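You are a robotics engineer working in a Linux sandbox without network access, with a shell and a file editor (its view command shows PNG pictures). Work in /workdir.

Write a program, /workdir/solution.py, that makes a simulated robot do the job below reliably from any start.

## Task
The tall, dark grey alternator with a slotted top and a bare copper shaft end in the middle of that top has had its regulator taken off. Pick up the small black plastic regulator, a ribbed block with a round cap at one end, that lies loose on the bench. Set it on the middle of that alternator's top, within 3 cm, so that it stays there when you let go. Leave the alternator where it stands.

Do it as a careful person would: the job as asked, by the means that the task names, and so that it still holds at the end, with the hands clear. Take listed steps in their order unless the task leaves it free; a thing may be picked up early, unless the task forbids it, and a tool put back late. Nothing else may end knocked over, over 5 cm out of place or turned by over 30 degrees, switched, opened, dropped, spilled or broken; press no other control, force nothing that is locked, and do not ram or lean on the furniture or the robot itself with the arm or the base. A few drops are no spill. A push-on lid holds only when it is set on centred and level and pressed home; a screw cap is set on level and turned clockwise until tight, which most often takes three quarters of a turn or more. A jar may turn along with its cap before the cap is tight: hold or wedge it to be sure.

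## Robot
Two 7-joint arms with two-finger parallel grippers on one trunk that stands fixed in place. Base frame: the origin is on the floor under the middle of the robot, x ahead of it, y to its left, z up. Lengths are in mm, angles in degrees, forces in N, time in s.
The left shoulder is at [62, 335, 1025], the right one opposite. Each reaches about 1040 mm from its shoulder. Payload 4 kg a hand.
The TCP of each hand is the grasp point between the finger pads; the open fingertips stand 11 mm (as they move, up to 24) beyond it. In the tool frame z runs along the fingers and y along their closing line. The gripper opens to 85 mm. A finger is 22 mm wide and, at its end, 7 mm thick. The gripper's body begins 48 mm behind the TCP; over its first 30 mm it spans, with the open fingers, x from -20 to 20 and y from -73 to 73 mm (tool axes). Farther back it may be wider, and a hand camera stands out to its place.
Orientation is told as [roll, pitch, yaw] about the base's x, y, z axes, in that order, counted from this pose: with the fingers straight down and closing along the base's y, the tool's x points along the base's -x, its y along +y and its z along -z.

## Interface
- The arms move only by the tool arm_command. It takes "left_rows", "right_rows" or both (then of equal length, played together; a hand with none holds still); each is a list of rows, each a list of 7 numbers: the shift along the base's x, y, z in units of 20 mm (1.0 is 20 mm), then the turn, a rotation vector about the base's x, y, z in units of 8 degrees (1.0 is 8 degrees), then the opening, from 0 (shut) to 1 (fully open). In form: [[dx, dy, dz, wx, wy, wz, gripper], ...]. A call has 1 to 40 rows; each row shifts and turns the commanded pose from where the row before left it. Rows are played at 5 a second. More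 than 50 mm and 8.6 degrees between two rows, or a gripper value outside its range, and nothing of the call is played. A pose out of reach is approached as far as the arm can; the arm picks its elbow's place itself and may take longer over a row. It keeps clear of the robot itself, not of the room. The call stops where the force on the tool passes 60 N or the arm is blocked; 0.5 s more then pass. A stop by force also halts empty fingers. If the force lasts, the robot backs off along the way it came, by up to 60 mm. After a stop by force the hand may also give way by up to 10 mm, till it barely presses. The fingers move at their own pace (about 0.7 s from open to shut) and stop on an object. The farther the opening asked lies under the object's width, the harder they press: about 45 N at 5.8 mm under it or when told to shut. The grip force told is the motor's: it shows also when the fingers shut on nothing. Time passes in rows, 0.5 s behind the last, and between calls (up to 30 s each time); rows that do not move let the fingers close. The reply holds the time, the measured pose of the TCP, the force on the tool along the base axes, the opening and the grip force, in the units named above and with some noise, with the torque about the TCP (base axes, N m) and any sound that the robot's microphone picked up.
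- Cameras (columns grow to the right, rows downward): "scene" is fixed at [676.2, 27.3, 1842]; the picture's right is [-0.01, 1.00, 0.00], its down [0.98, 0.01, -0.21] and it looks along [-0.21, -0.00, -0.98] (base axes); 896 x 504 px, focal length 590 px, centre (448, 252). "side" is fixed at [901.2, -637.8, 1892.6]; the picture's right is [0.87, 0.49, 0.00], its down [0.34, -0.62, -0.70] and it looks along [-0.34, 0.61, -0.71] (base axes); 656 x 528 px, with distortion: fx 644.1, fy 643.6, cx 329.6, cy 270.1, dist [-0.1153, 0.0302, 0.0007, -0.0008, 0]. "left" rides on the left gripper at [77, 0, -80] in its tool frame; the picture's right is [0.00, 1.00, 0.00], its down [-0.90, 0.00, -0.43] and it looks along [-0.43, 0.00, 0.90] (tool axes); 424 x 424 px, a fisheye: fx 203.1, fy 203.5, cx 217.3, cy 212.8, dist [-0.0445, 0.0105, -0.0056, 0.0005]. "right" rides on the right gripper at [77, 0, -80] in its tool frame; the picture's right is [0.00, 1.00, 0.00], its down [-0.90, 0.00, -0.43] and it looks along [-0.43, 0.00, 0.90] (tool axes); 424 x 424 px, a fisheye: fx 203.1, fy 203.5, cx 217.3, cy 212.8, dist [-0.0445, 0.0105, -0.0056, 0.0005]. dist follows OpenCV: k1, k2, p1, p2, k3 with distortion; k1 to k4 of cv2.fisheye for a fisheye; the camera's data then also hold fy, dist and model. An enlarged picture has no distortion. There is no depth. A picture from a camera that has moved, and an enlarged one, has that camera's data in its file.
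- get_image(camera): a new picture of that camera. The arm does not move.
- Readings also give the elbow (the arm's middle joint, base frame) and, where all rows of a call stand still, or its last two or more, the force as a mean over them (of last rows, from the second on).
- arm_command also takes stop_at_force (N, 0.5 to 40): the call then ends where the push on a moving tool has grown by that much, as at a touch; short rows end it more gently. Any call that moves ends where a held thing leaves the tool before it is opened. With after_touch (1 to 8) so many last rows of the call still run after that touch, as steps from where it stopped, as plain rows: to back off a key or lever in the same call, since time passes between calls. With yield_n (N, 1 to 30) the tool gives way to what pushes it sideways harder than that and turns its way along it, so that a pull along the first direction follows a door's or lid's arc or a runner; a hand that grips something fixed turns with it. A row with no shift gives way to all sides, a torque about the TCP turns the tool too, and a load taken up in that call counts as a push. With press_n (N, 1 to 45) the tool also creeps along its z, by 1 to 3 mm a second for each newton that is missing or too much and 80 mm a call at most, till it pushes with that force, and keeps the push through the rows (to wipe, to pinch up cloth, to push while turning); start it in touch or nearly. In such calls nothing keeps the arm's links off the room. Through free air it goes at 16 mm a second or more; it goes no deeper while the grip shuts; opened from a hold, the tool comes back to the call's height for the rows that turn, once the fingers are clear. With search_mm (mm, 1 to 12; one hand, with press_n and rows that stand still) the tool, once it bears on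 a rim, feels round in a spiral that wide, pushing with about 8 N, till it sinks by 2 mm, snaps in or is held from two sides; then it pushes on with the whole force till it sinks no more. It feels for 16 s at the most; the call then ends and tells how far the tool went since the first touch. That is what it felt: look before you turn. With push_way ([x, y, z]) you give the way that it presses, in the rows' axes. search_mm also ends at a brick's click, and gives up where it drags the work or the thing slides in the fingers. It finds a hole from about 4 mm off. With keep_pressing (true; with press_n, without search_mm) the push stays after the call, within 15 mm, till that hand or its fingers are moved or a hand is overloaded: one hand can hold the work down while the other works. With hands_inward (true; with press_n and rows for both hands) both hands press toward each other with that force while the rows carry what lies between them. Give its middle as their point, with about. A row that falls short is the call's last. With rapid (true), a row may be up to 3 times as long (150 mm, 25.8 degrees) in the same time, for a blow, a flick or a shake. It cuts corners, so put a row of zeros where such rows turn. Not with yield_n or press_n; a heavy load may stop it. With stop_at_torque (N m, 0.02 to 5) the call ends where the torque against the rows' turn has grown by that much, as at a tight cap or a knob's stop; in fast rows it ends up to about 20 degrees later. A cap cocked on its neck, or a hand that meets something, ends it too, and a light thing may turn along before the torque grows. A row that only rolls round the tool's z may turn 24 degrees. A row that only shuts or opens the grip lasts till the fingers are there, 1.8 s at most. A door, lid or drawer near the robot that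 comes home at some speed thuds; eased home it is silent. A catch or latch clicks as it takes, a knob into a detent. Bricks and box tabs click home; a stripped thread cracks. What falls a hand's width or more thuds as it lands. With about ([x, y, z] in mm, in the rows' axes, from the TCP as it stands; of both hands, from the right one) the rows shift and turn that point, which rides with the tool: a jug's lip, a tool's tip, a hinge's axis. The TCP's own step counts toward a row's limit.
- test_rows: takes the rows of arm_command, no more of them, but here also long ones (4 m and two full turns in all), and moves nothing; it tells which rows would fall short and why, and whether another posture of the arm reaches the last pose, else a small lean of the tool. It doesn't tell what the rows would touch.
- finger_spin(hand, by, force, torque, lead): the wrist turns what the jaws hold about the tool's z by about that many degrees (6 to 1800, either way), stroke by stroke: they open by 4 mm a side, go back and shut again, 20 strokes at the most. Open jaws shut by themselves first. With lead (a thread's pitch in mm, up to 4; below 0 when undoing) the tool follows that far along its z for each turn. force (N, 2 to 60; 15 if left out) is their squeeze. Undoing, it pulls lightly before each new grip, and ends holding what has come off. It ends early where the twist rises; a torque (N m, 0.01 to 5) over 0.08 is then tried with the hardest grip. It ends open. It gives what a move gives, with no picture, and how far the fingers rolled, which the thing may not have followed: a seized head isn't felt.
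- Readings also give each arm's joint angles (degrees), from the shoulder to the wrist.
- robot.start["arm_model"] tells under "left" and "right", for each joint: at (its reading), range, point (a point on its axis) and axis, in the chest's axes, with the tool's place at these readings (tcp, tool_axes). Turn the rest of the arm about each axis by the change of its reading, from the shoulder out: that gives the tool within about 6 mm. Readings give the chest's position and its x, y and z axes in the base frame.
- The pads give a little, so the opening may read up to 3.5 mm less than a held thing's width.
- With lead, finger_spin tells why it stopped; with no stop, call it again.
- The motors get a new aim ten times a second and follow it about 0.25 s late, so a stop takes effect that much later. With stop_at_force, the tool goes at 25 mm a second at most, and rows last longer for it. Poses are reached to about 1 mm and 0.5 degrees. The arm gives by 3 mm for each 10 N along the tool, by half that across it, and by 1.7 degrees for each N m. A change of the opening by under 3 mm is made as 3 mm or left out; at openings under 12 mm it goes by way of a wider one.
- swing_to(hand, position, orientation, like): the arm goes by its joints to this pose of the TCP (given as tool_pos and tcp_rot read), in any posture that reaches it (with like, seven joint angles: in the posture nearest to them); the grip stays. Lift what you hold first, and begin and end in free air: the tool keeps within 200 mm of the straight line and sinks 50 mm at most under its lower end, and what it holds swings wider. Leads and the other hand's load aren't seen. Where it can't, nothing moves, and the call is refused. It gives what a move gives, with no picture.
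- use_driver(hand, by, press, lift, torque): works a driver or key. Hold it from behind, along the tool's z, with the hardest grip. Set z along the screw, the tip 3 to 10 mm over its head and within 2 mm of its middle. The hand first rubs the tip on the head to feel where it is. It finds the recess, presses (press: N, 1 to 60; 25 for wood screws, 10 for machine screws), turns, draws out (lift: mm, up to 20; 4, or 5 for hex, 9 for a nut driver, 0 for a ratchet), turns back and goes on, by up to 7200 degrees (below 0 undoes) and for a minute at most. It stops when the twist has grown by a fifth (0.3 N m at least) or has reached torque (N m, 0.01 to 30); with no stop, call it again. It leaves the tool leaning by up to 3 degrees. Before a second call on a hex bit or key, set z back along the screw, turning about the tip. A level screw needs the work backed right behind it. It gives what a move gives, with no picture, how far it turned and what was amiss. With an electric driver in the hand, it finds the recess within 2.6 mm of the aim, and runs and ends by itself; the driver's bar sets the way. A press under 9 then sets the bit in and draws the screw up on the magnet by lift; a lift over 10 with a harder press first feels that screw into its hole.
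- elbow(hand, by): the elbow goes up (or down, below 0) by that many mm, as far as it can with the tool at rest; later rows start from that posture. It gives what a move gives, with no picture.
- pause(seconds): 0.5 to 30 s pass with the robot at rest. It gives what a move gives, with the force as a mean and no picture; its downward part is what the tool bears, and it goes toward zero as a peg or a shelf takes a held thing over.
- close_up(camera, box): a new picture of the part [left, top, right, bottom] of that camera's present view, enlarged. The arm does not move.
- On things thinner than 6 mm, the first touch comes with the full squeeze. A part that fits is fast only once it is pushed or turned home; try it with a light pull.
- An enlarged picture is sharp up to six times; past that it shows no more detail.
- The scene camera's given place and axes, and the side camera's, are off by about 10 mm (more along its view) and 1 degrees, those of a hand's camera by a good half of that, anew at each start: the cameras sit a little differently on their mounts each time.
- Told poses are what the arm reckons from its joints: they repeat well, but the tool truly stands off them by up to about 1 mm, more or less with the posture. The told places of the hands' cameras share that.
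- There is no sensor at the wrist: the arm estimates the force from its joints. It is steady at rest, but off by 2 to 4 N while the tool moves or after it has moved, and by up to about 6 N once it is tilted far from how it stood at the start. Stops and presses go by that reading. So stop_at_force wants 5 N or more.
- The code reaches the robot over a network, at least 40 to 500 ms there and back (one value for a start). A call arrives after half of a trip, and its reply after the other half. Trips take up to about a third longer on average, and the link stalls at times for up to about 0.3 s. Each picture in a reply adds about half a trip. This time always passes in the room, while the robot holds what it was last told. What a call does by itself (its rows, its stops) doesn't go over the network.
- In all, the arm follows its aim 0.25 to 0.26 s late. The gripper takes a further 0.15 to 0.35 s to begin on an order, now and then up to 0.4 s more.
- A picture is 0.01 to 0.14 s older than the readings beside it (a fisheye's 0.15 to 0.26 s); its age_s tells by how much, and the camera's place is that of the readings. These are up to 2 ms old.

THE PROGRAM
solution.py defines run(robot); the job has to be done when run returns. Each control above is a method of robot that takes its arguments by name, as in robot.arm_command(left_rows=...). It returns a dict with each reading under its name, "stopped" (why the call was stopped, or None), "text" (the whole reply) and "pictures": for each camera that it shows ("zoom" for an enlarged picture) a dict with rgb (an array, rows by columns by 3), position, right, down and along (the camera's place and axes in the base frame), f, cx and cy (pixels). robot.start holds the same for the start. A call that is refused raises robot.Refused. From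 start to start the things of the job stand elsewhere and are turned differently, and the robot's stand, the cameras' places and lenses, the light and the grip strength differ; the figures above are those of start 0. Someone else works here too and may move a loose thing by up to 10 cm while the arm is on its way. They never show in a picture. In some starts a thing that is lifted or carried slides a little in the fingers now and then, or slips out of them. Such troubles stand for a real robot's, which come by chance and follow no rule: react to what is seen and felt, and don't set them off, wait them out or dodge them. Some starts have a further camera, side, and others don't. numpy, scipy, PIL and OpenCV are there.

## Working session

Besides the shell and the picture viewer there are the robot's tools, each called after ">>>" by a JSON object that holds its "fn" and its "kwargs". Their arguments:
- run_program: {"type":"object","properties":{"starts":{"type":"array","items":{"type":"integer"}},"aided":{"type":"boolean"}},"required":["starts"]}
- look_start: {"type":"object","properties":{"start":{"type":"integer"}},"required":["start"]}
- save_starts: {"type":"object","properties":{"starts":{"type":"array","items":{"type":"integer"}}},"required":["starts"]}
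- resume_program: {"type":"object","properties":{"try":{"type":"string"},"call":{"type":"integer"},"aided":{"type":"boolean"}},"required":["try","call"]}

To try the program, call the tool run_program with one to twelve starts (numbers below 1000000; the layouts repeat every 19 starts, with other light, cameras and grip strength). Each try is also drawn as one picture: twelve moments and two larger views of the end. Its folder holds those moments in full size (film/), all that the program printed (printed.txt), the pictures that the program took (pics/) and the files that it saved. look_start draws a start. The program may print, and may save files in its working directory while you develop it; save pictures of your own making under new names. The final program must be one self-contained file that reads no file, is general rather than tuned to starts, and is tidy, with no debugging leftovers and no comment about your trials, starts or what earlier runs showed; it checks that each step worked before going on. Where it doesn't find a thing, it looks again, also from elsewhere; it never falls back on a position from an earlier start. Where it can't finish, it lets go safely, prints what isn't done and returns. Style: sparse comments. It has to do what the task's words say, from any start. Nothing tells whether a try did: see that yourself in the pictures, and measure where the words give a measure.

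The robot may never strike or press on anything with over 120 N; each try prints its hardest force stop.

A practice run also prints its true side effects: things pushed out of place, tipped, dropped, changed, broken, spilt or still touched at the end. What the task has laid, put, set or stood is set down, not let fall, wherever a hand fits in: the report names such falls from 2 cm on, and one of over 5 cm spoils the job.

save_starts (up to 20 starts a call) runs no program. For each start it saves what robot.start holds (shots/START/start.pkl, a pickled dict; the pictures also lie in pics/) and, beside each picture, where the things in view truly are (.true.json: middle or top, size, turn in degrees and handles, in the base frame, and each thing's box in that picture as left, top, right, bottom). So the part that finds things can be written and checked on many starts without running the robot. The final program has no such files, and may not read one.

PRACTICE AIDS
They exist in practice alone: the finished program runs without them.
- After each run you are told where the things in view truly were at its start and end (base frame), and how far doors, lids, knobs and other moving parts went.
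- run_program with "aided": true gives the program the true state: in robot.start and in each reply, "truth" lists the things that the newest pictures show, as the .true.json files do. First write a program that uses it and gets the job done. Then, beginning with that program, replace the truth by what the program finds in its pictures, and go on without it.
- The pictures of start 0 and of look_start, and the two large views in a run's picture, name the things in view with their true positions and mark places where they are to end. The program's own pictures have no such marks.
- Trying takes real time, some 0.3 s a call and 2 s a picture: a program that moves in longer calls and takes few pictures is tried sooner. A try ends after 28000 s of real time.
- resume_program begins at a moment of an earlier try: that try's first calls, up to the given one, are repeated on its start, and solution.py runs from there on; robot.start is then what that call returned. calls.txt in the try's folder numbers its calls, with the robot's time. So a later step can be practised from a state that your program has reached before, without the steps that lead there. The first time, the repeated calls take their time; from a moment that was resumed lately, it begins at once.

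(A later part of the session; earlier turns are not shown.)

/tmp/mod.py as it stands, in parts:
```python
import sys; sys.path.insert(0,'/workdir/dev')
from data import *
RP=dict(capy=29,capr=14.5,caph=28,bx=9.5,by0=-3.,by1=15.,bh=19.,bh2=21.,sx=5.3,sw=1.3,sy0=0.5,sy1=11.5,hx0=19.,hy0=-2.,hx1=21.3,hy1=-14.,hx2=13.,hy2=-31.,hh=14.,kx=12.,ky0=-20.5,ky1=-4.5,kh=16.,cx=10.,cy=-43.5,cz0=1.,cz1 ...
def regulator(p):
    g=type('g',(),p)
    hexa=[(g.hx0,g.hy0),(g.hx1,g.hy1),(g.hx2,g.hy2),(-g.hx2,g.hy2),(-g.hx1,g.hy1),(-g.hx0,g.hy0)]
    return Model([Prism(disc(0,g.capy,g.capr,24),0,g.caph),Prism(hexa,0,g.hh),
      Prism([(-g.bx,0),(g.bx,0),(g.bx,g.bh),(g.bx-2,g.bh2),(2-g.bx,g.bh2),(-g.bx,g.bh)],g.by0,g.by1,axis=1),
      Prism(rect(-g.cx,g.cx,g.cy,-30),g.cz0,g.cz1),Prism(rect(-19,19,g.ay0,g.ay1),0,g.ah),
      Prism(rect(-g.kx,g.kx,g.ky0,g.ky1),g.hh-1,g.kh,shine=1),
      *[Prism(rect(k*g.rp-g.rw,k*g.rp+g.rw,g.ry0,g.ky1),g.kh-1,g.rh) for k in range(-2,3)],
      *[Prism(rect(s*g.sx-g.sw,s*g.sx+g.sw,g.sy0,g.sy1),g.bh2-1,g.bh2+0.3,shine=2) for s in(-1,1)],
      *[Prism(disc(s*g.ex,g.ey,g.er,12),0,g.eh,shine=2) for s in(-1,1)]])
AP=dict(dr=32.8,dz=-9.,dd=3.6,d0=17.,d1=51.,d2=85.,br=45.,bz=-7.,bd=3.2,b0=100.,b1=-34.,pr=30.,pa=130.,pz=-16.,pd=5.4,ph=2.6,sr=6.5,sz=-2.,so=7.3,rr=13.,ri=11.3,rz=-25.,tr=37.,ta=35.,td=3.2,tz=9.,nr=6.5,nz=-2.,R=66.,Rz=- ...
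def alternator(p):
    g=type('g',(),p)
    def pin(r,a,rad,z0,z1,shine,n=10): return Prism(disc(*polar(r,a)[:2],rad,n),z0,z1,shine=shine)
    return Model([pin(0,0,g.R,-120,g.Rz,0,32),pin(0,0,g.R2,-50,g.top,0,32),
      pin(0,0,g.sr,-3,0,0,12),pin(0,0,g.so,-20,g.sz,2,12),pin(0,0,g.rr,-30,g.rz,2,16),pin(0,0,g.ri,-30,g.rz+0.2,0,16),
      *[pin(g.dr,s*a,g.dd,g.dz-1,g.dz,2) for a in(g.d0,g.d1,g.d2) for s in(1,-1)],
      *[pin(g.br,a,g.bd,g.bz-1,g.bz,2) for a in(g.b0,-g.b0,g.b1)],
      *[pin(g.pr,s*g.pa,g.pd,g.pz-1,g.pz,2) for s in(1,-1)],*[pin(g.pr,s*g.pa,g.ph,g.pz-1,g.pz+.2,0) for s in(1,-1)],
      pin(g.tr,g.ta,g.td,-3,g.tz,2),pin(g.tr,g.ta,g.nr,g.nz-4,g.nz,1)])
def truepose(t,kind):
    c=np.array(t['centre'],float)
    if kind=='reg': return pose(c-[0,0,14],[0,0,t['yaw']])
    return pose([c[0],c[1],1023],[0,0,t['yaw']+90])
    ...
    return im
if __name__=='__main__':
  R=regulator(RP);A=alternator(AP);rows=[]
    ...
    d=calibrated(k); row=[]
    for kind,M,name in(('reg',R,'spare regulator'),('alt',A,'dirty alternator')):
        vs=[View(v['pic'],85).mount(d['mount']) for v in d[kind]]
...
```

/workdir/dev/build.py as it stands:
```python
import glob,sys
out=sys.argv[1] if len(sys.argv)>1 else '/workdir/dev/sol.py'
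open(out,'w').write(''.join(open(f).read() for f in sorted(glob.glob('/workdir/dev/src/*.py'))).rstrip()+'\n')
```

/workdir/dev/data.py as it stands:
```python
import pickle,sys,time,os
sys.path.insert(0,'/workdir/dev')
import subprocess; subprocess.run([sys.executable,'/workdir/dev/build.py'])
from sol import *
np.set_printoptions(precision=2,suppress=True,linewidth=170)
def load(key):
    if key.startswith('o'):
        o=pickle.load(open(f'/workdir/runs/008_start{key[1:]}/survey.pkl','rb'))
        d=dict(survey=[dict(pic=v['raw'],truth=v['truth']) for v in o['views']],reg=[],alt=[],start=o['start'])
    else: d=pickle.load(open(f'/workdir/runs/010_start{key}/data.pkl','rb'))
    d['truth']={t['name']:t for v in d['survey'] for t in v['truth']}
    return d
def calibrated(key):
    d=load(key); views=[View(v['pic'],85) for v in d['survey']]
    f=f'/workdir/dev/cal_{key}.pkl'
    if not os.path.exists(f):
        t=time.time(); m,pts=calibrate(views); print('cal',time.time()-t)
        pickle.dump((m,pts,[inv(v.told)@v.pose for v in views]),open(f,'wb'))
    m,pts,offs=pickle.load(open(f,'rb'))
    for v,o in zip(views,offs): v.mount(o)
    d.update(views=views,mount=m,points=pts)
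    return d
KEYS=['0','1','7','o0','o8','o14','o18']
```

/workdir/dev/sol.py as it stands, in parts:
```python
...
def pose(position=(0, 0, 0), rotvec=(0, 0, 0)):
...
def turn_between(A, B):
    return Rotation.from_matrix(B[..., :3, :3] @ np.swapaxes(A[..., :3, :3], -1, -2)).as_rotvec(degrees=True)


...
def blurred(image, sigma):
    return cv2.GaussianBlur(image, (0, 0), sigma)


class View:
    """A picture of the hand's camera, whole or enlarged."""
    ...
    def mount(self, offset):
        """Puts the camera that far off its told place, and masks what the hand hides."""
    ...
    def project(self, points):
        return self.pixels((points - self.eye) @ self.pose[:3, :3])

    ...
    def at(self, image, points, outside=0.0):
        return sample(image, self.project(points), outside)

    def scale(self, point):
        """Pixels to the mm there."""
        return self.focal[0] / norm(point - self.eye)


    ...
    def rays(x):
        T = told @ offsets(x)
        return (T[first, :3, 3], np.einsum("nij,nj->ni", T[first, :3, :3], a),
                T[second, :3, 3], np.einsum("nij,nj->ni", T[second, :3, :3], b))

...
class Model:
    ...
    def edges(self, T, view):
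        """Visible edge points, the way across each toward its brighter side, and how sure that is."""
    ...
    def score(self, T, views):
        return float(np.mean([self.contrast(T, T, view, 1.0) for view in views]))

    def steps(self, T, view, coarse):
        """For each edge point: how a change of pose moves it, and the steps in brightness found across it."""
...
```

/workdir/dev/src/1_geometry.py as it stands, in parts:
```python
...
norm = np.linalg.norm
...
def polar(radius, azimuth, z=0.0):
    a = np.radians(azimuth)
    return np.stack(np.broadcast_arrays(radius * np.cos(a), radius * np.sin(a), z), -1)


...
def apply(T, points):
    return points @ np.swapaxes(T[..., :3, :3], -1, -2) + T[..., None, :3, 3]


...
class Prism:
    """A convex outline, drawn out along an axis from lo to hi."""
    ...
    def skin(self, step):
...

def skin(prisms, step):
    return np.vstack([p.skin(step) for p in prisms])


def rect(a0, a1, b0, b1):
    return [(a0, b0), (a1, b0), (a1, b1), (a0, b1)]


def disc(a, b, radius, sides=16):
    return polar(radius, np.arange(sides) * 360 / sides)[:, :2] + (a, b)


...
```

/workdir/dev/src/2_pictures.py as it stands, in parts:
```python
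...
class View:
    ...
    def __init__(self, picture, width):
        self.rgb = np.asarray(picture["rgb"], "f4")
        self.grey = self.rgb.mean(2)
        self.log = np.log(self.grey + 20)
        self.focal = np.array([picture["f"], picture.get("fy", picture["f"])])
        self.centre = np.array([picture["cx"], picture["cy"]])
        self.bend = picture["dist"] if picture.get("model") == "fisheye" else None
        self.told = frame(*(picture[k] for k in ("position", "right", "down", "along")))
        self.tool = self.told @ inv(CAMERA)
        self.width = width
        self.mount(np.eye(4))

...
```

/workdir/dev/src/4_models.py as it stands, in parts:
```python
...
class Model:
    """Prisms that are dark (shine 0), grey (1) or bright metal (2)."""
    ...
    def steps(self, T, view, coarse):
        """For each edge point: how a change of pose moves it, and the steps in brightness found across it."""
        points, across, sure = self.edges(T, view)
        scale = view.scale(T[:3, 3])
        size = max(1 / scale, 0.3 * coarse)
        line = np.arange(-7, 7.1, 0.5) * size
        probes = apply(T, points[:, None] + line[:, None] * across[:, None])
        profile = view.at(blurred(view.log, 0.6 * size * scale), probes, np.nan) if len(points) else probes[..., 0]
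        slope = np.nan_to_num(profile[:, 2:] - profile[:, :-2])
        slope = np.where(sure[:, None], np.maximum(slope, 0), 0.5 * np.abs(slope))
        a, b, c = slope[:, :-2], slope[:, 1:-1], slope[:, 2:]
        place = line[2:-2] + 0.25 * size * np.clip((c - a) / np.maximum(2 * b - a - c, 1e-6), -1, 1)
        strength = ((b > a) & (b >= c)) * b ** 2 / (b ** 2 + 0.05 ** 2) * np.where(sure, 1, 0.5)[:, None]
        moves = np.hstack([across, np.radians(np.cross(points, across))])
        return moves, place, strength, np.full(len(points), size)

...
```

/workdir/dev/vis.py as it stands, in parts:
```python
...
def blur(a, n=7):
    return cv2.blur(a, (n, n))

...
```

View /workdir/pics/a.png

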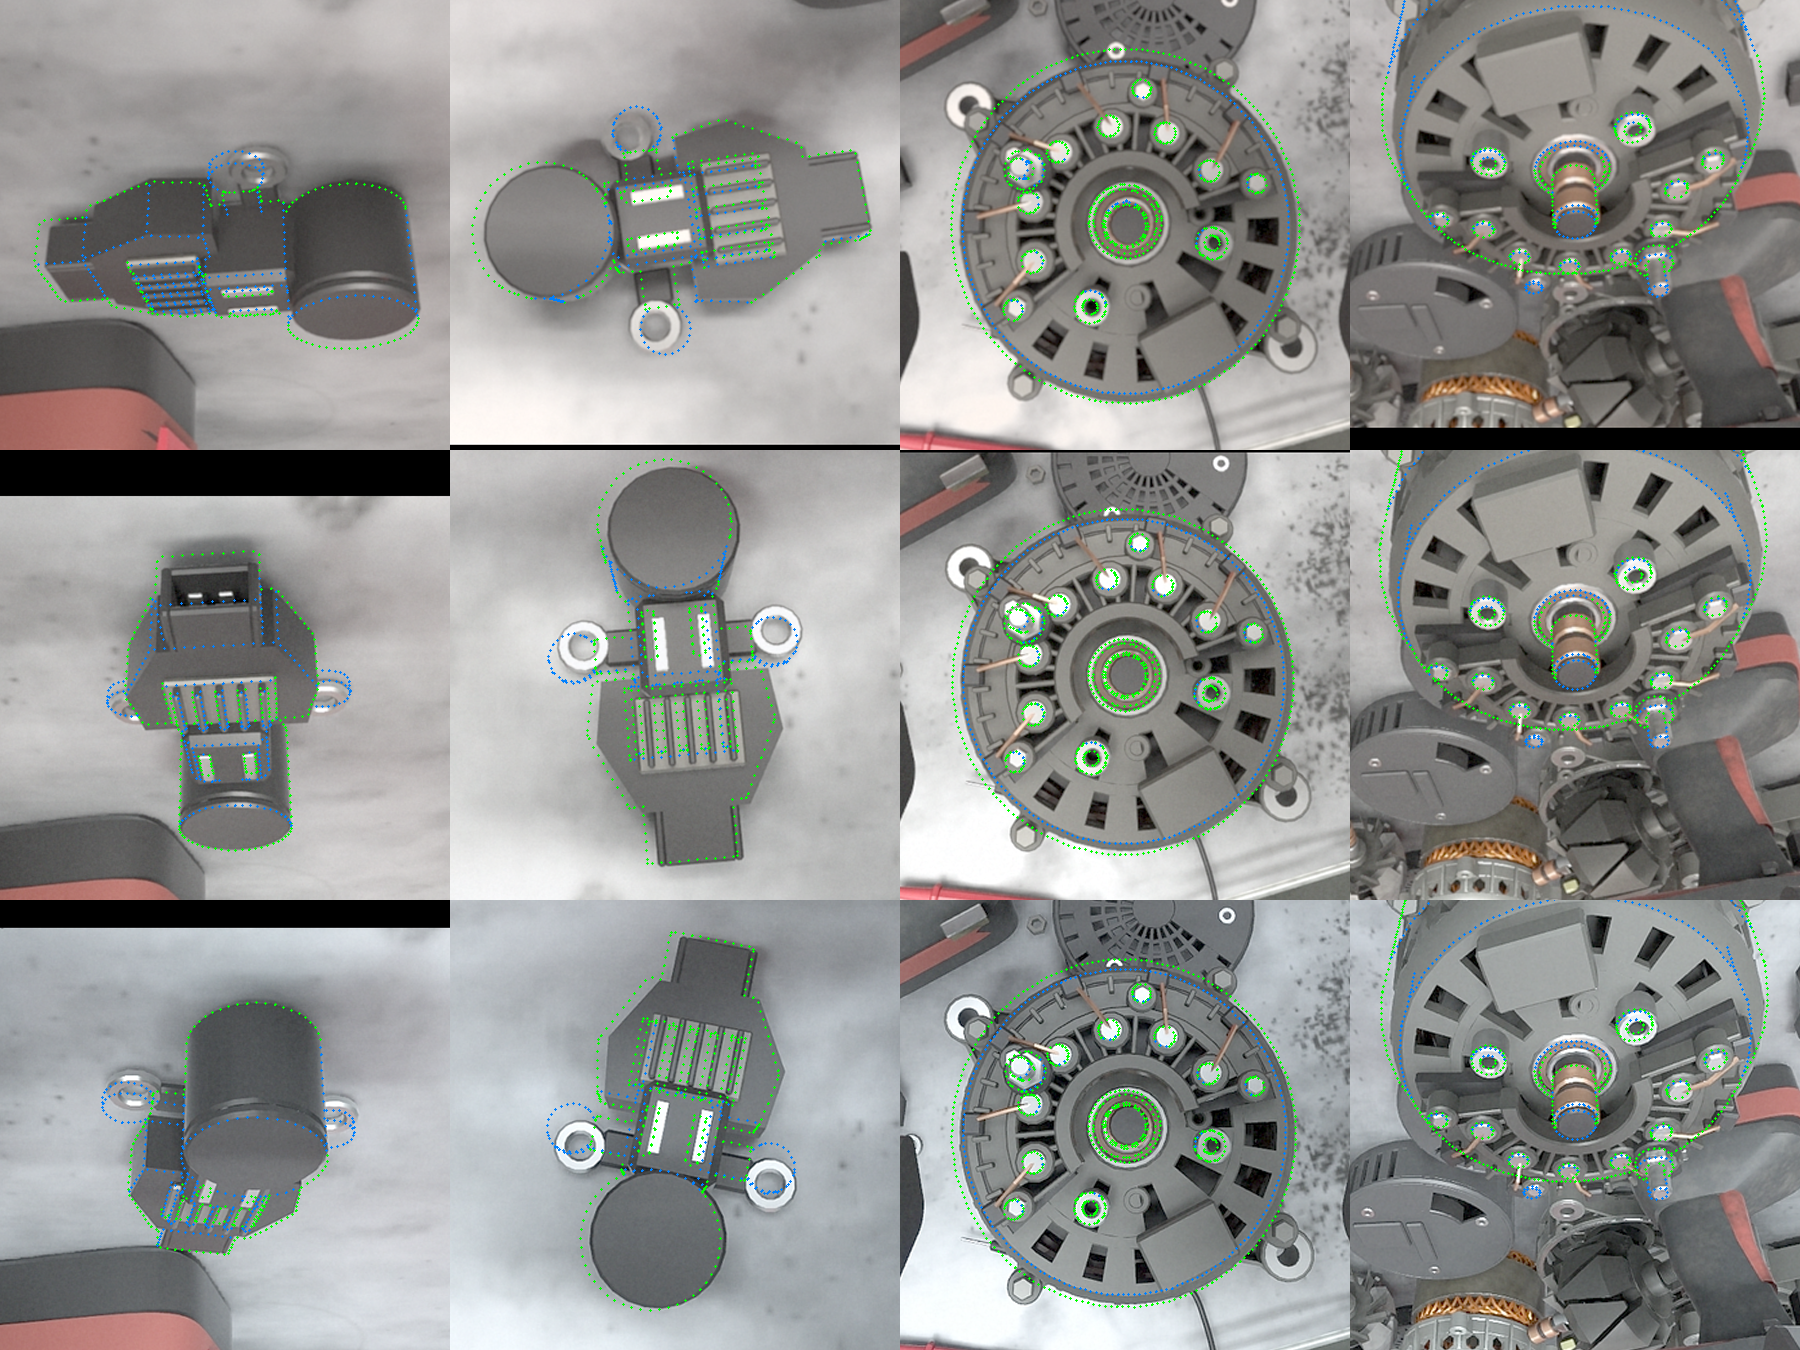

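```bash
cd /workdir; cat > dev/refine.py <<'EOF'
import sys; sys.path.insert(0,'/workdir/dev')
from mod import *
from scipy.spatial import cKDTree
def refine(make,P,items,fixed,iters=5):
    names=list(P); P=dict(P)
    for it in range(iters):
        M=make(P); D=[]
        for n in names:
            Q=dict(P); Q[n]+=1e-3; M2=make(Q)
            if len(M2.points)!=len(M.points): Q[n]-=2e-3; M2=make(Q); sg=-1
            else: sg=1
            D.append(sg*(M2.points-M.points)/1e-3 if len(M2.points)==len(M.points) else M.points*0)
        D=np.array(D); tree=cKDTree(M.points)
        H=np.eye(len(names))*1.; g=np.zeros(len(names))
        for item in items:
            v=item[0]; T=item[1]=M.fit(item[1],[v],[9,9,9,6,6,6],stages=(4,3,2,1) if it==0 else (2,1))
            co=3 if it<2 else 2 if it<3 else 1
            moves,place,st,size=M.steps(T,v,co); p,a,s=M.edges(T,v); idx=tree.query(p)[1]
            pull=st*np.exp(-.5*(place/(2*size[:,None]))**2); aim=(pull*place).sum(1)/(pull.sum(1)+1e-9); w=pull.sum(1)/(pull.sum(1)+.3)
            J=np.einsum('pnk,nk->np',D[:,idx],a)
            A=(moves.T*w)@moves+np.eye(6)*1e-3; B=(moves.T*w)@J
            H+=(J.T*w)@J-B.T@np.linalg.solve(A,B); g+=(J.T*w)@aim-B.T@np.linalg.solve(A,(moves.T*w)@aim)
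        for co,val in fixed:
            c=np.array([co.get(n,0) for n in names]); H+=1e5*np.outer(c,c); g+=1e5*c*(val-c@[P[n] for n in names])
        dx=np.linalg.solve(H,g)
        for n,x in zip(names,dx): P[n]=float(P[n]+x)
        print(it,np.abs(dx).max(),np.mean([M.score(i[1],[i[0]]) for i in items]))
    print({k:round(v,1) for k,v in P.items()})
    return P
if __name__=='__main__':
  out={}
  for kind,make,P,name,fixed in(('reg',regulator,RP,'spare regulator',[({'cy':1},-43.5),({'capy':1,'capr':1},43.5),({'caph':1},28)]),('alt',alternator,AP,'dirty alternator',[({'dr':1},33.),({'tz':1},9.)])):
    items=[]
    for k in('0','1','7'):
        d=calibrated(k)
        for i,v in enumerate(d[kind]):
            T0=truepose(d['truth'][name],kind); items.append([View(v['pic'],85).mount(d['mount']),T0,T0,k,i])
    P=refine(make,P,items,fixed,8); out[kind]=P; M=make(P)
    for v,T,T0,k,i in items:
        T=M.fit(T,[v],[20,20,20,10,10,10]); e=T[:3,3]-T0[:3,3]
        print(k,i,e,'cam',e@v.pose[:3,:3],turn_between(T0,T),round(M.score(T,[v]),2),round(norm(v.eye-T0[:3,3])))
  pickle.dump(out,open('dev/params.pkl','wb'))
EOF
python3 dev/refine.py
```

```text
0 1.349554239476814 0.6571776900026534
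1 1.2847836488016777 0.7193280657132467
2 0.7237817707815922 0.7545868390136294
3 0.5635615636538099 0.7987123131752014
4 0.15297630420735056 0.805300792058309
5 0.1187160894024151 0.8067580958207449
6 0.0879298778327753 0.8051632212267982
7 0.07152509693820604 0.8070741362041898
{'capy': 28.9, 'capr': 14.6, 'caph': 28.0, 'bx': 10.0, 'by0': -6.1, 'by1': 14.3, 'bh': 19.9, 'bh2': 22.5, 'sx': 5.1, 'sw': 1.4, 'sy0': -1.2, 'sy1': 10.8, 'hx0': 19.3, 'hy0': -1.2, 'hx1': 21.3, 'hy1': -15.5, 'hx2': 12.2, 'hy2': -31.7, 'hh': 15.0, 'kx': 11.7, 'ky0': -22.6, 'ky1': -6.2, 'kh': 17.0, 'cx': 9.3, 'cy': -43.5, 'cz0': 3.0, 'cz1': 14.7, 'ay0': 4.4, 'ay1': 13.4, 'ah': 2.0, 'ex': 23.3, 'ey': 8.3, 'er': 5.1, 'eh': 2.1, 'hr': 3.2, 'rp': 4.6, 'rh': 19.1, 'ry0': -21.9, 'rw': 0.5}
0 0 [1.58 0.57 0.6 ] cam [0.57 1.39 0.95] [-0.17 -0.79  0.01] 0.77 265
0 1 [1.05 0.55 1.18] cam [0.54 1.54 0.35] [-0.25 -0.2   0.57] 0.74 212
0 2 [1.68 0.66 0.05] cam [0.66 1.31 1.06] [ 0.15 -1.13 -0.01] 0.72 247
0 3 [-1.02  0.63 -1.84] cam [1.71 0.05 1.39] [0.2  0.02 0.39] 0.67 366
0 4 [-2.21 -1.78 -1.56] cam [1.76 2.45 1.19] [-0.31 -0.23  0.41] 0.65 326
0 5 [-2.37 -2.01 -0.47] cam [1.99 2.43 0.07] [-0.25  0.63  0.45] 0.66 215
1 0 [ 3.02 -0.07 -1.26] cam [-0.05  0.62  3.21] [-0.01 -0.25  0.45] 0.88 252
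1 1 [ 1.86 -0.14  0.44] cam [-0.13  1.28  1.42] [-0.13  0.59  0.33] 0.8 198
1 2 [ 2.93  0.36 -1.69] cam [0.36 1.09 3.21] [ 0.35 -1.    0.53] 0.91 235
1 3 [ 0.63 -0.22 -2.83] cam [ 0.61 -1.44  2.45] [-0.09 -1.41  0.41] 0.87 356
1 4 [-0.25 -2.21 -2.09] cam [2.21 0.55 2.03] [-0.1  -0.43  0.37] 0.88 312
1 5 [-0.28 -2.2  -1.4 ] cam [2.2  0.48 1.35] [ 0.1  -0.6   0.42] 0.89 200
7 0 [ 2.7   2.54 -0.78] cam [2.53 0.88 2.67] [ 0.15 -0.77  0.08] 0.84 264
7 1 [2.5  2.32 0.16] cam [2.31 1.39 2.1 ] [-0.1  -0.7  -0.02] 0.79 211
7 2 [ 2.03  2.42 -0.86] cam [2.4  0.99 1.99] [-0.25 -1.08  0.16] 0.88 247
7 3 [ 0.11  2.45 -3.42] cam [1.35 0.85 3.9 ] [-0.19 -0.73  0.21] 0.88 369
7 4 [-0.73  0.44 -2.73] cam [-0.44  1.16  2.58] [-0.33 -0.78  0.21] 0.83 324
7 5 [-0.73  0.18 -1.38] cam [-0.19  0.94  1.24] [-0.41 -0.58  0.19] 0.89 212
0 0.8004982860610647 0.4744176149368286
1 0.6621238398968495 0.5266395052274068
2 0.24257018937908076 0.59859765569369
3 0.25196085045117833 0.6013919055461884
4 0.26029551154357145 0.6114280164241791
5 0.266131933679152 0.6185727755228678
6 0.22811797465179687 0.6275551279385885
7 0.3200253691402085 0.6352225959300994
{'dr': 33.0, 'dz': -8.6, 'dd': 4.0, 'd0': 16.8, 'd1': 50.8, 'd2': 84.3, 'br': 44.7, 'bz': -8.5, 'bd': 3.8, 'b0': 98.0, 'b1': -32.4, 'pr': 30.4, 'pa': 129.6, 'pz': -14.5, 'pd': 6.0, 'ph': 2.6, 'sr': 6.8, 'sz': -1.4, 'so': 7.7, 'rr': 13.8, 'ri': 12.3, 'rz': -24.6, 'tr': 37.7, 'ta': 35.2, 'td': 4.9, 'tz': 9.0, 'nr': 5.6, 'nz': -1.1, 'R': 65.0, 'Rz': -40.1, 'R2': 58.1, 'top': -24.2}
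0 0 [-0.61 -1.3   1.49] cam [ 1.13  1.29 -1.16] [-1.78 -0.67 -0.25] 0.57 234
0 1 [-1.67 -1.27  1.07] cam [ 1.66  1.09 -1.28] [-0.31  0.6  -0.08] 0.79 201
0 2 [-2.03 -0.63  1.87] cam [ 1.26  0.19 -2.53] [ 1.81 -1.01  0.26] 0.65 211
0 3 [-1.5   0.67  1.74] cam [ 0.75  1.08 -2.  ] [ 0.08 -1.09  0.01] 0.64 219
0 4 [-0.2   0.18  2.61] cam [ 0.15  2.03 -1.66] [ 0.22 -2.87 -0.23] 0.5 199
1 0 [ 0.53 -1.35  0.81] cam [ 1.59  0.37 -0.31] [-1.81 -0.65 -0.18] 0.56 219
1 1 [-0.19 -0.87  0.64] cam [ 0.89 -0.15 -0.62] [-0.46  0.37 -0.08] 0.79 184
1 2 [-1.06 -0.59  0.64] cam [ 0.89 -0.11 -1.04] [ 1.83 -0.96  0.33] 0.7 196
1 3 [-0.74  0.73  0.64] cam [ 0.64  0.79 -0.69] [-0.18 -2.45  0.17] 0.62 206
1 4 [0.4  0.47 1.41] cam [ 0.51  1.37 -0.49] [-0.34 -2.91 -0.3 ] 0.58 187
7 0 [-0.05  0.17  0.64] cam [ 0.05 -0.04 -0.66] [-1.95 -0.6  -0.16] 0.57 231
7 1 [-0.92  0.58  0.55] cam [-0.32  0.94 -0.71] [-0.45 -0.02  0.01] 0.76 196
7 2 [-1.33  0.9   0.69] cam [ 0.49  1.35 -1.  ] [ 1.76 -1.14  0.3 ] 0.71 207
7 3 [-0.79  2.47  0.5 ] cam [ 1.41  2.24 -0.08] [-0.17 -0.98  0.22] 0.64 219
7 4 [0.06 1.71 1.54] cam [ 1.69  1.23 -0.95] [ 0.53 -2.57  0.  ] 0.48 199
```

```bash
cd /workdir; cat > /tmp/t.py <<'EOF'
import sys; sys.path.insert(0,'/workdir/dev')
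from data import *
for s in (20,26,28,54):
    o=pickle.load(open(f'runs/009_start{s}/pics.pkl','rb'))
    for v in o[:2]:
        a=View(v['raw'],v['w']); b=View(v['zoom'],v['w'])
        P=a.eye+a.rays*1000
        w=b.at(blurred(b.grey,1.0),P,np.nan); m=np.isfinite(w); m=cv2.erode(m.astype('u1'),np.ones((9,9)))
        W=np.eye(2,3,dtype='f4')
        cc,W=cv2.findTransformECC(a.grey,np.nan_to_num(w),W,cv2.MOTION_AFFINE,(3,100,1e-6),m,3)
        c=np.argwhere(m).mean(0)[::-1]
        print(s,round(cc,3),'shift',W@np.r_[c,1]-c,np.round((W[:,:2]-np.eye(2)).ravel()*100,2),b.focal,b.centre,a.focal,a.centre,a.eye-b.eye,turn_between(a.pose,b.pose))
EOF
python3 /tmp/t.py
```

```text
20 0.977 shift [0.36 0.25] [-0.12 -0.   -0.09 -0.17] [281.1 281.1] [212.7 101.7] [203.1 203.5] [217.3 212.8] [ 0.   0.  -0.1] [-0. -0.  0.]
20 0.99 shift [0.33 0.29] [-0.16  0.03 -0.06 -0.03] [281.1 281.1] [212.7 101.7] [203.1 203.5] [217.3 212.8] [0. 0. 0.] [0. 0. 0.]
26 0.993 shift [0.34 0.21] [-0.15  0.05 -0.11 -0.33] [281.1 281.1] [212.7 101.7] [203.1 203.5] [217.3 212.8] [0.  0.  0.1] [ 0.    0.01 -0.  ]
26 0.993 shift [0.38 0.2 ] [-0.21 -0.09 -0.04  0.07] [281.1 281.1] [212.7 101.7] [203.1 203.5] [217.3 212.8] [0. 0. 0.] [-0. -0. -0.]
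28 0.995 shift [0.32 0.03] [-0.21  0.01  0.09 -0.04] [281.1 281.1] [212.7 101.7] [203.1 203.5] [217.3 212.8] [ 0.   0.  -0.1] [ 0. -0. -0.]
28 0.993 shift [0.34 0.15] [-0.23  0.04 -0.08 -0.15] [281.1 281.1] [212.7 101.7] [203.1 203.5] [217.3 212.8] [0. 0. 0.] [-0.  0.  0.]
54 0.991 shift [0.34 0.24] [-0.16  0.04 -0.03 -0.14] [281.1 281.1] [212.7 101.7] [203.1 203.5] [217.3 212.8] [0. 0. 0.] [0. 0. 0.]
54 0.988 shift [0.38 0.25] [-0.21 -0.01 -0.   -0.33] [281.1 281.1] [212.7 101.7] [203.1 203.5] [217.3 212.8] [0.  0.1 0. ] [-0. -0.  0.]
```

```bash
cd /workdir; python3 - <<'EOF'
import re
p='dev/src/2_pictures.py'; s=open(p).read()
s=s.replace('self.centre = np.array([picture["cx"], picture["cy"]])','self.centre = np.array([picture["cx"], picture["cy"]]) - 0.5')
open(p,'w').write(s)
p='dev/src/4_models.py'; s=open(p).read()
s=s.replace('''        profile = view.at(blurred(view.log, 0.6 * size * scale), probes, np.nan) if len(points) else probes[..., 0]
        slope = np.nan_to_num(profile[:, 2:] - profile[:, :-2])
''','''        profile = view.at(blurred(view.grey, 0.6 * size * scale), probes, np.nan) if len(points) else probes[..., 0]
        slope = np.nan_to_num(profile[:, 2:] - profile[:, :-2]) / (np.nan_to_num(profile).mean(1, keepdims=True) + 20)
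''')
open(p,'w').write(s)
p='dev/mod.py'; s=open(p).read()
s=s.replace("def regulator(p):","RP.update({'capy': 28.9, 'capr': 14.6, 'bx': 10.0, 'by0': -6.1, 'by1': 14.3, 'bh': 19.9, 'bh2': 22.5, 'sx': 5.1, 'sw': 1.4, 'sy0': -1.2, 'sy1': 10.8, 'hx0': 19.3, 'hy0': -1.2, 'hx1': 21.3, 'hy1': -15.5, 'hx2': 12.2, 'hy2': -31.7, 'hh': 15.0, 'kx': 11.7, 'ky0': -22.6, 'ky1': -6.2, 'kh': 17.0, 'cx': 9.3, 'cz0': 3.0, 'cz1': 14.7, 'ay0': 4.4, 'ay1': 13.4, 'ah': 3.0, 'ex': 24.3, 'ey': 8.8, 'er': 6.1, 'eh': 3., 'rp': 4.6, 'rh': 19.1, 'ry0': -21.9, 'rw': 0.7})\ndef regulator(p):")
s=s.replace("def alternator(p):","AP.update({'dr': 33.0, 'dz': -8.6, 'dd': 3.6, 'd0': 16.8, 'd1': 50.8, 'd2': 84.3, 'br': 44.7, 'bz': -8.5, 'bd': 3.3, 'b0': 98.0, 'b1': -32.4, 'pr': 30.4, 'pa': 129.6, 'pz': -14.5, 'pd': 5.6, 'ph': 2.6, 'sr': 6.8, 'sz': -1.4, 'so': 7.7, 'rr': 13.5, 'ri': 12., 'rz': -24.6, 'tr': 37.7, 'ta': 35.2, 'td': 3.2, 'R': 65.0, 'Rz': -42., 'R2': 58.1, 'top': -24.2})\ndef alternator(p):")
open(p,'w').write(s)
EOF
rm dev/cal_*.pkl; python3 dev/refine.py | grep -v '^[0-6] [0-9.]* [0-9.]*$'
```

```text
cal 6.370558977127075
cal 6.1935811042785645
cal 6.023789405822754
7 0.06089969146484524 0.7936409645610385
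{'capy': 28.9, 'capr': 14.6, 'caph': 28.0, 'bx': 10.0, 'by0': -6.4, 'by1': 14.2, 'bh': 19.9, 'bh2': 22.5, 'sx': 5.1, 'sw': 1.3, 'sy0': -1.2, 'sy1': 10.6, 'hx0': 19.3, 'hy0': -1.2, 'hx1': 21.3, 'hy1': -15.5, 'hx2': 12.3, 'hy2': -31.7, 'hh': 15.0, 'kx': 11.7, 'ky0': -22.6, 'ky1': -6.4, 'kh': 16.9, 'cx': 9.3, 'cy': -43.5, 'cz0': 3.0, 'cz1': 14.7, 'ay0': 4.4, 'ay1': 13.6, 'ah': 1.7, 'ex': 23.9, 'ey': 9.0, 'er': 5.5, 'eh': 1.3, 'hr': 3.2, 'rp': 4.6, 'rh': 19.4, 'ry0': -22.0, 'rw': 0.5}
0 0 [0.92 0.04 0.54] cam [0.05 0.97 0.44] [-0.28 -0.65 -0.17] 0.65 266
0 1 [0.36 0.15 1.12] cam [ 0.14  1.15 -0.24] [-0.31 -0.06  0.6 ] 0.74 212
0 2 [0.99 0.05 0.05] cam [0.05 0.78 0.6 ] [-0.59  0.09  0.11] 0.65 247
0 3 [-0.43 -0.2  -1.72] cam [ 1.12 -0.76  1.16] [-0.48  0.4   0.26] 0.66 366
0 4 [-1.47 -1.15 -1.75] cam [1.15 1.74 1.49] [-0.79 -0.61  0.31] 0.65 327
0 5 [-2.   -1.72 -0.59] cam [1.7  2.09 0.24] [-0.81  0.57  0.48] 0.64 215
1 0 [ 2.71 -0.54 -1.58] cam [-0.52  0.19  3.13] [ 0.14 -0.23  0.42] 0.89 252
1 1 [ 1.91 -0.5   0.  ] cam [-0.48  0.94  1.67] [-0.04  0.48  0.3 ] 0.8 198
1 2 [ 2.47 -0.11 -1.78] cam [-0.11  0.69  2.96] [ 0.25 -1.16  0.46] 0.91 235
1 3 [ 1.14 -0.96 -2.57] cam [ 0.05 -2.1   2.11] [-0.12 -1.01  0.37] 0.87 356
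1 4 [ 0.31 -1.55 -1.98] cam [ 1.55 -0.01  2.  ] [-0.04 -0.1   0.4 ] 0.89 312
1 5 [ 0.03 -1.77 -1.19] cam [1.78 0.15 1.18] [ 0.29 -0.28  0.45] 0.89 200
7 0 [ 1.83  2.   -0.69] cam [2.   0.47 1.89] [-0.04 -0.6   0.06] 0.83 265
7 1 [2.01 1.94 0.06] cam [1.94 1.06 1.72] [-0.25 -0.63 -0.07] 0.78 212
7 2 [ 1.24  1.91 -0.53] cam [1.9  0.61 1.22] [-0.37 -0.92  0.05] 0.87 248
7 3 [ 0.55  1.6  -2.69] cam [0.66 0.29 3.09] [-0.59 -0.96  0.14] 0.88 370
7 4 [ 0.16  0.81 -3.62] cam [-0.79  0.43  3.6 ] [-1.37 -1.51  0.55] 0.83 324
7 5 [-0.15  0.48 -1.81] cam [-0.49  0.44  1.75] [-0.7  -1.41  0.29] 0.88 212
7 0.25556296816820756 0.6365773558616639
{'dr': 33.0, 'dz': -8.3, 'dd': 3.7, 'd0': 16.9, 'd1': 50.7, 'd2': 84.2, 'br': 44.4, 'bz': -7.1, 'bd': 3.3, 'b0': 98.1, 'b1': -32.6, 'pr': 30.3, 'pa': 129.5, 'pz': -14.3, 'pd': 5.8, 'ph': 2.9, 'sr': 6.8, 'sz': -1.4, 'so': 7.6, 'rr': 13.5, 'ri': 12.0, 'rz': -24.6, 'tr': 38.0, 'ta': 35.1, 'td': 4.3, 'tz': 9.0, 'nr': 5.4, 'nz': -1.5, 'R': 64.8, 'Rz': -40.0, 'R2': 57.9, 'top': -23.7}
0 0 [-0.75 -0.66  1.91] cam [ 0.69  1.05 -1.76] [-1.46 -0.8  -0.27] 0.58 234
0 1 [-1.35 -1.1   1.73] cam [ 1.4   0.71 -1.89] [-0.15  0.48 -0.1 ] 0.8 201
0 2 [-1.87 -0.84  2.46] cam [ 0.98 -0.1  -3.05] [ 1.61 -1.2   0.21] 0.65 211
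0 3 [-1.87  0.09  2.52] cam [ 0.49  0.84 -2.98] [ 0.09 -1.25 -0.11] 0.63 219
0 4 [-1.12 -0.09  2.81] cam [-0.2   1.68 -2.51] [ 0.12 -2.82 -0.43] 0.49 199
1 0 [ 0.42 -0.8   1.28] cam [ 1.25  0.16 -0.93] [-1.37 -0.76 -0.25] 0.57 219
1 1 [ 0.11 -0.71  1.19] cam [ 0.65 -0.48 -1.13] [-0.31  0.25 -0.14] 0.79 185
1 2 [-0.88 -0.81  1.17] cam [ 0.62 -0.41 -1.49] [ 1.73 -1.15  0.23] 0.7 196
1 3 [-1.    0.21  1.43] cam [ 0.32  0.65 -1.6 ] [-0.23 -2.45 -0.12] 0.61 206
1 4 [-0.38  0.25  1.47] cam [ 0.22  0.99 -1.15] [-0.51 -2.44 -0.45] 0.57 187
7 0 [-0.21  0.66  0.99] cam [-0.3  -0.19 -1.15] [-1.4  -0.73 -0.24] 0.58 231
7 1 [-0.74  0.75  1.16] cam [-0.54  0.7  -1.28] [-0.28 -0.19 -0.07] 0.75 197
7 2 [-1.19  0.7   1.25] cam [ 0.23  1.07 -1.51] [ 1.73 -1.31  0.19] 0.7 208
7 3 [-1.23  1.96  1.35] cam [ 1.21  2.09 -1.16] [-0.22 -1.22 -0.05] 0.64 219
7 4 [-0.91  1.54  1.88] cam [ 1.44  0.98 -1.93] [ 0.05 -1.85 -0.25] 0.5 199
```

```bash
cd /workdir; python3 - <<'EOF'
p='dev/src/1_geometry.py'; s=open(p).read()
s=s.replace('''def skin(prisms, step):
    return np.vstack([p.skin(step) for p in prisms])
''','''def skin(prisms, step):
    return np.vstack([p.skin(step) for p in prisms])


def gap(prisms, points):
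    """About how far each point lies outside the prisms."""
    return np.min([(points @ p.planes[:, :3].T + p.planes[:, 3]).max(-1) for p in prisms], axis=0)
''')
open(p,'w').write(s)
p='dev/src/4_models.py'; s=open(p).read()
s+='''
def pin(radius, azimuth, size, lo, hi, shine=0, sides=10):
    return Prism(disc(*polar(radius, azimuth)[:2], size, sides), lo, hi, shine=shine)


# The regulator's origin is under its middle; y points to the cap.
CAP = Prism(disc(0, 28.7, 14.5, 24), 0, 28)
BODY = Prism([(19.2, -1.2), (21.2, -15.4), (12.2, -31.5), (-12.2, -31.5), (-21.2, -15.4), (-19.2, -1.2)], 0, 15)
REGULATOR = Model([
    CAP, BODY,
    Prism([(-10, 0), (10, 0), (10, 19.8), (8, 22.4), (-8, 22.4), (-10, 19.8)], -6.3, 14.1, axis=1),
    Prism(rect(-9.3, 9.3, -43.2, -30), 3, 14.6), Prism(rect(-19, 19, 4.4, 13.5), 0, 2),
    Prism(rect(-11.6, 11.6, -22.5, -6.3), 14, 16.8, shine=1),
    *(Prism(rect(x - 0.6, x + 0.6, -21.8, -6.3), 16, 19.2) for x in np.arange(-2, 3) * 4.6),
    *(Prism(rect(x - 1.3, x + 1.3, -1.2, 10.6), 21.5, 22.7, shine=2) for x in (-5.1, 5.1)),
    *(Prism(disc(x, 9, 5.7, 12), 0, 2, shine=2) for x in (-24, 24))])

# The alternator's origin is on its shaft end; x points to the middle of the rectifier plate.
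HEIGHT = 143.0
DIODES = [(33.2, a) for a in (17, 51, 84.5, -17, -51, -84.5)]
BOLTS = [(44.7, a) for a in (98, -32.6, -98)]
STUD = (38.2, 35)
ALTERNATOR = Model([
    pin(0, 0, 65, -120, -42, sides=32), pin(0, 0, 58.3, -50, -24, sides=32),
    pin(0, 0, 6.8, -3, 0, sides=12), pin(0, 0, 7.6, -20, -1.4, 2, 12),
    pin(0, 0, 13.6, -30, -24.8, 2, 16), pin(0, 0, 12, -30, -24.6, 0, 16),
    *(pin(*place, 3.7, -9.3, -8.3, 2) for place in DIODES), *(pin(*place, 3.3, -8.2, -7.2, 2) for place in BOLTS),
    *(pin(30.5, a, 5.8, -15.4, -14.4, 2) for a in (-129.5, 129.5)), *(pin(30.5, a, 2.9, -15, -14.2) for a in (-129.5, 129.5)),
    pin(*STUD, 3.3, -3, 9, 2)])

'''
s=s.replace('''    pin(0, 0, 13.6, -30, -24.8, 2, 16), pin(0, 0, 12, -30, -24.6, 0, 16),''','''    pin(0, 0, 13.6, -30, -23.8, 2, 16), pin(0, 0, 12, -30, -23.6, 0, 16),''').replace("pin(0, 0, 58.3, -50, -24, sides=32)","pin(0, 0, 58.3, -50, -24.2, sides=32)")
open(p,'w').write(s)
EOF
cat > dev/src/3_room.py <<'EOF'

# The room

def commonest(values, blur):
    counts, edges = np.histogram(values, np.arange(500, 1150, 0.5))
    return edges[ndimage.gaussian_filter1d(counts.astype(float), 2 * blur).argmax()] + 0.25


def grid(xs, ys, z):
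    return np.stack(np.broadcast_arrays(xs[:, None], ys[None, :], z), -1)


def ranges(view, others, heights):
    """How far off the thing in each pixel is: the level plane at which the views agree best."""
    def mean(image, size=7):
        return cv2.blur(image, (size, size))

    def texture(v):
        return blurred(v.log, 0.7) - blurred(v.log, 4)

    shape = view.grey.shape[::-1]
    drop = np.maximum(-view.rays[..., 2], 0.15)
    slopes = cv2.resize(view.rays / drop[..., None], None, fx=0.25, fy=0.25)
    a, textures = texture(view), [texture(v) for v in others]
    noise = 0.02 ** 2
    mean_a = mean(a)
    spread_a = np.abs(mean(a * a) - mean_a ** 2) + noise
    scores = []
    for z in heights:
        best = [np.zeros_like(a)] * 3
        for other, image in zip(others, textures):
            uv = cv2.resize(other.project(view.eye + slopes * (view.eye[2] - z)).astype("f4"), shape)
            b = cv2.remap(image, uv, None, cv2.INTER_LINEAR)
            mean_b = mean(b)
            alike = (mean(a * b) - mean_a * mean_b) / np.sqrt(spread_a * (np.abs(mean(b * b) - mean_b ** 2) + noise))
            alike = mean(alike * cv2.remap(other.free, uv, None, cv2.INTER_NEAREST), 3)
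            for k in range(3):
                best[k], alike = np.maximum(best[k], alike), np.minimum(best[k], alike)
        scores.append(sum(best) / 3)
    scores = np.array(scores)
    k = np.clip(scores.argmax(0), 1, len(heights) - 2)
    lo, mid, hi = (np.take_along_axis(scores, k[None] + d, 0)[0] for d in (-1, 0, 1))
    z = heights[k] + (heights[1] - heights[0]) * np.clip((hi - lo) / np.maximum(4 * mid - 2 * hi - 2 * lo, 1e-4), -0.5, 0.5)
    return np.where((mid > 0.5) & (view.free > 0) & (drop > 0.3), (view.eye[2] - z) / drop, np.nan).astype("f4")


def agreed_ranges(views, heights):
    """Each view's ranges, where three more views bear them out."""
    found = [ranges(v, sorted(views, key=lambda o: norm(o.eye - v.eye))[1:7], heights) for v in views]
    kept = []
    for view, own in zip(views, found):
        known = np.isfinite(own)
        points = view.eye + view.rays[known] * own[known, None]
        votes = sum(np.abs(v.at(r, points, np.nan) - norm(points - v.eye, axis=1)) < 5
                    for v, r in zip(views, found) if v is not view)
        known[known] = votes >= 3
        kept.append(np.where(known, own, np.nan))
    return kept


def bare_bench(views, bench):
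    """The range in each view's pixels that show the plain, light bench top."""
    def plain(view):
        grey, colour = blurred(view.grey, 0.7), blurred(view.rgb, 0.7)
        below = (view.free > 0) & (view.rays[..., 2] < -0.7)
        level = np.percentile(grey[below], 85)
        colour = colour / np.median(colour[below & (grey >= level)], axis=0)
        even = np.ptp(colour, axis=2) < 0.2 * colour.max(2)
        steep = np.hypot(*np.gradient(np.log(grey + 25)))
        return ((grey > 0.5 * level) & even & (steep < 0.06) & (view.rays[..., 2] < -0.3)) * view.free

    masks, found = [plain(v) for v in views], []
    for view, mask in zip(views, masks):
        reach = (bench - view.eye[2]) / np.minimum(view.rays[..., 2], -0.3)
        points = view.eye + view.rays * reach[..., None]
        votes = sum(v.at(m, points) for v, m in zip(views, masks))
        found.append(np.where((mask > 0) & (votes > 2.5), reach, np.nan).astype("f4"))
    return found


class Room:
    """The bench's height and a grid of what stands on it."""
    CELL = 4.0

    def __init__(self, views, bench):
        measured = agreed_ranges(views, np.arange(bench - 14, bench + 282, 4.0))
        clouds = [v.eye + v.rays * r[..., None] for v, r in zip(views, measured)]
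        self.bench = commonest(np.concatenate([c[..., 2].ravel() for c in clouds]), 1.0)
        bare = bare_bench(views, self.bench)
        self.corner, shape = np.array([350, -450, self.bench + 5]), np.array([190, 290, 80])
        points = np.vstack([c[np.isfinite(r) & np.isnan(b)] for c, r, b in zip(clouds, measured, bare)])
        cells = np.floor((points - self.corner) / self.CELL).astype(int)
        hits = np.zeros(shape, "f4")
        np.add.at(hits, tuple(cells[((cells >= 0) & (cells < shape)).all(1)].T), 1)
        hits *= ndimage.uniform_filter(hits, 3) * 27 >= 10
        # Whatever lies under a seen surface is solid, unless the views look through it.
        roof = (hits > 0) | ndimage.binary_closing(hits > 0, np.ones((7, 7, 1)))
        self.solid = np.maximum.accumulate(roof[..., ::-1], axis=2)[..., ::-1].copy()
        points = self.points()
        through = sum(v.at(np.where(np.isnan(b), r, b), points, np.nan) > norm(points - v.eye, axis=1) + 10
                      for v, r, b in zip(views, measured, bare))
        self.solid[self.solid] = through < 2 + hits[self.solid] / 2
        self.forget(np.zeros(self.solid.sum(), bool))

    def points(self):
        return self.corner + (np.argwhere(self.solid) + 0.5) * self.CELL

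    def forget(self, which):
        """Frees those of its points, and the specks that are left."""
        self.solid[self.solid] = ~which
        labels, _ = ndimage.label(self.solid, np.ones((3, 3, 3)))
        self.solid &= (np.bincount(labels.ravel()) >= 12)[labels]
        self.distance = (ndimage.distance_transform_edt(~self.solid) * self.CELL).astype("f4")

    def gap(self, points):
        cells = np.moveaxis((points - self.corner) / self.CELL - 0.5, -1, 0)
        return ndimage.map_coordinates(self.distance, cells, order=1, mode="nearest")

    def tops(self):
        """The height of each column over the bench."""
        return (self.solid * (5 + self.CELL * np.arange(1, self.solid.shape[2] + 1, dtype="f4"))).max(2)

EOF
cat >> dev/data.py <<'EOF'
def roomof(key,fresh=False):
    d=calibrated(key); f=f'/workdir/dev/room_{key}.pkl'
    if fresh or not os.path.exists(f):
        t=time.time(); b=commonest(d['points'][:,2],3); r=Room(d['views'],b); print(key,'room',round(time.time()-t),b,r.bench)
        pickle.dump(r,open(f,'wb'))
    d['room']=pickle.load(open(f,'rb')); return d
def truepose(t,kind):
    c=np.array(t['centre'],float)
    if kind=='reg': return pose(c-[0,0,14],[0,0,t['yaw']])
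    return pose([c[0],c[1],1023],[0,0,t['yaw']+90])
def draw(model,T,v,size=600,half=None):
    k=size/v.grey.shape[1]; o=np.zeros(2)
    im=(255*(v.rgb[...,::-1]/255)**0.6).astype('u1')
    if half:
        h=half*v.scale(T[:3,3]); o=v.project(T[:3,3])-h; k=size/(2*h)
    im=cv2.warpAffine(im,np.array([[k,0,-o[0]*k],[0,k,-o[1]*k]]),(size,size),flags=cv2.INTER_CUBIC)
    p,a,s=model.edges(T,v)
    for (u,w),ss in zip((v.project(apply(T,p))-o)*k,s): cv2.circle(im,(int(u*8),int(w*8)),8,(0,255,0) if ss else (255,128,0),-1,shift=3)
    return im
def col(z,top=280):
    c=cv2.applyColorMap(np.clip(z/top*255,0,255).astype('u1'),cv2.COLORMAP_TURBO); c[z<=0]=0; return c
def roompic(r,alt,S=3):
    x0,y0=((alt[:2]+[-140,-160]-r.corner[:2])/4).astype(int); W,H=170,100
    o=r.corner+np.array([x0,y0,0])*4
    def show(m,marks):
        im=cv2.resize(col(m),None,fx=S,fy=S,interpolation=0)
        for a,b,rr in marks: cv2.circle(im,(int(b/4*S),int(a/4*S)),int(rr/4*S),(255,255,255),1)
        return im
    sub=r.solid[x0:x0+H,y0:y0+W]; zz=5+4*np.arange(1,81)
    a=alt-o; mk=[(a[0],a[1],68),(a[0]+112,a[1]+221,12)]
    out=[show((sub*zz).max(2),mk),show((sub*zz)[:,:,:25].max(2),mk)]
    for y in (150,221):
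        j=int((a[1]+y)/4); m=np.pad((sub[:,j-1:j+2].any(1)*zz).T[::-1],((20,0),(0,0))); xr=a[0]+112+(221-y)*.268
        out.append(show(m,[(400-(1070-o[2]),xr,12 if y>200 else 32)]))
    return np.hstack(out)
EOF
cat > /tmp/t.py <<'EOF'
import sys; sys.path.insert(0,'/workdir/dev')
from data import *
ims=[]
for k in ('0','1','7','o14','o18'):
    d=roomof(k); ims.append(roompic(d['room'],np.array(d['truth']['dirty alternator']['centre'])))
cv2.imwrite('pics/a.png',np.vstack(ims))
EOF
python3 /tmp/t.py
```

```text
0 room 33 882.75 882.75
1 room 28 883.75 881.75
7 room 24 913.25 901.25
cal 6.300563335418701
o14 room 24 883.25 882.75
cal 5.712515592575073
o18 room 23 881.25 880.25
```

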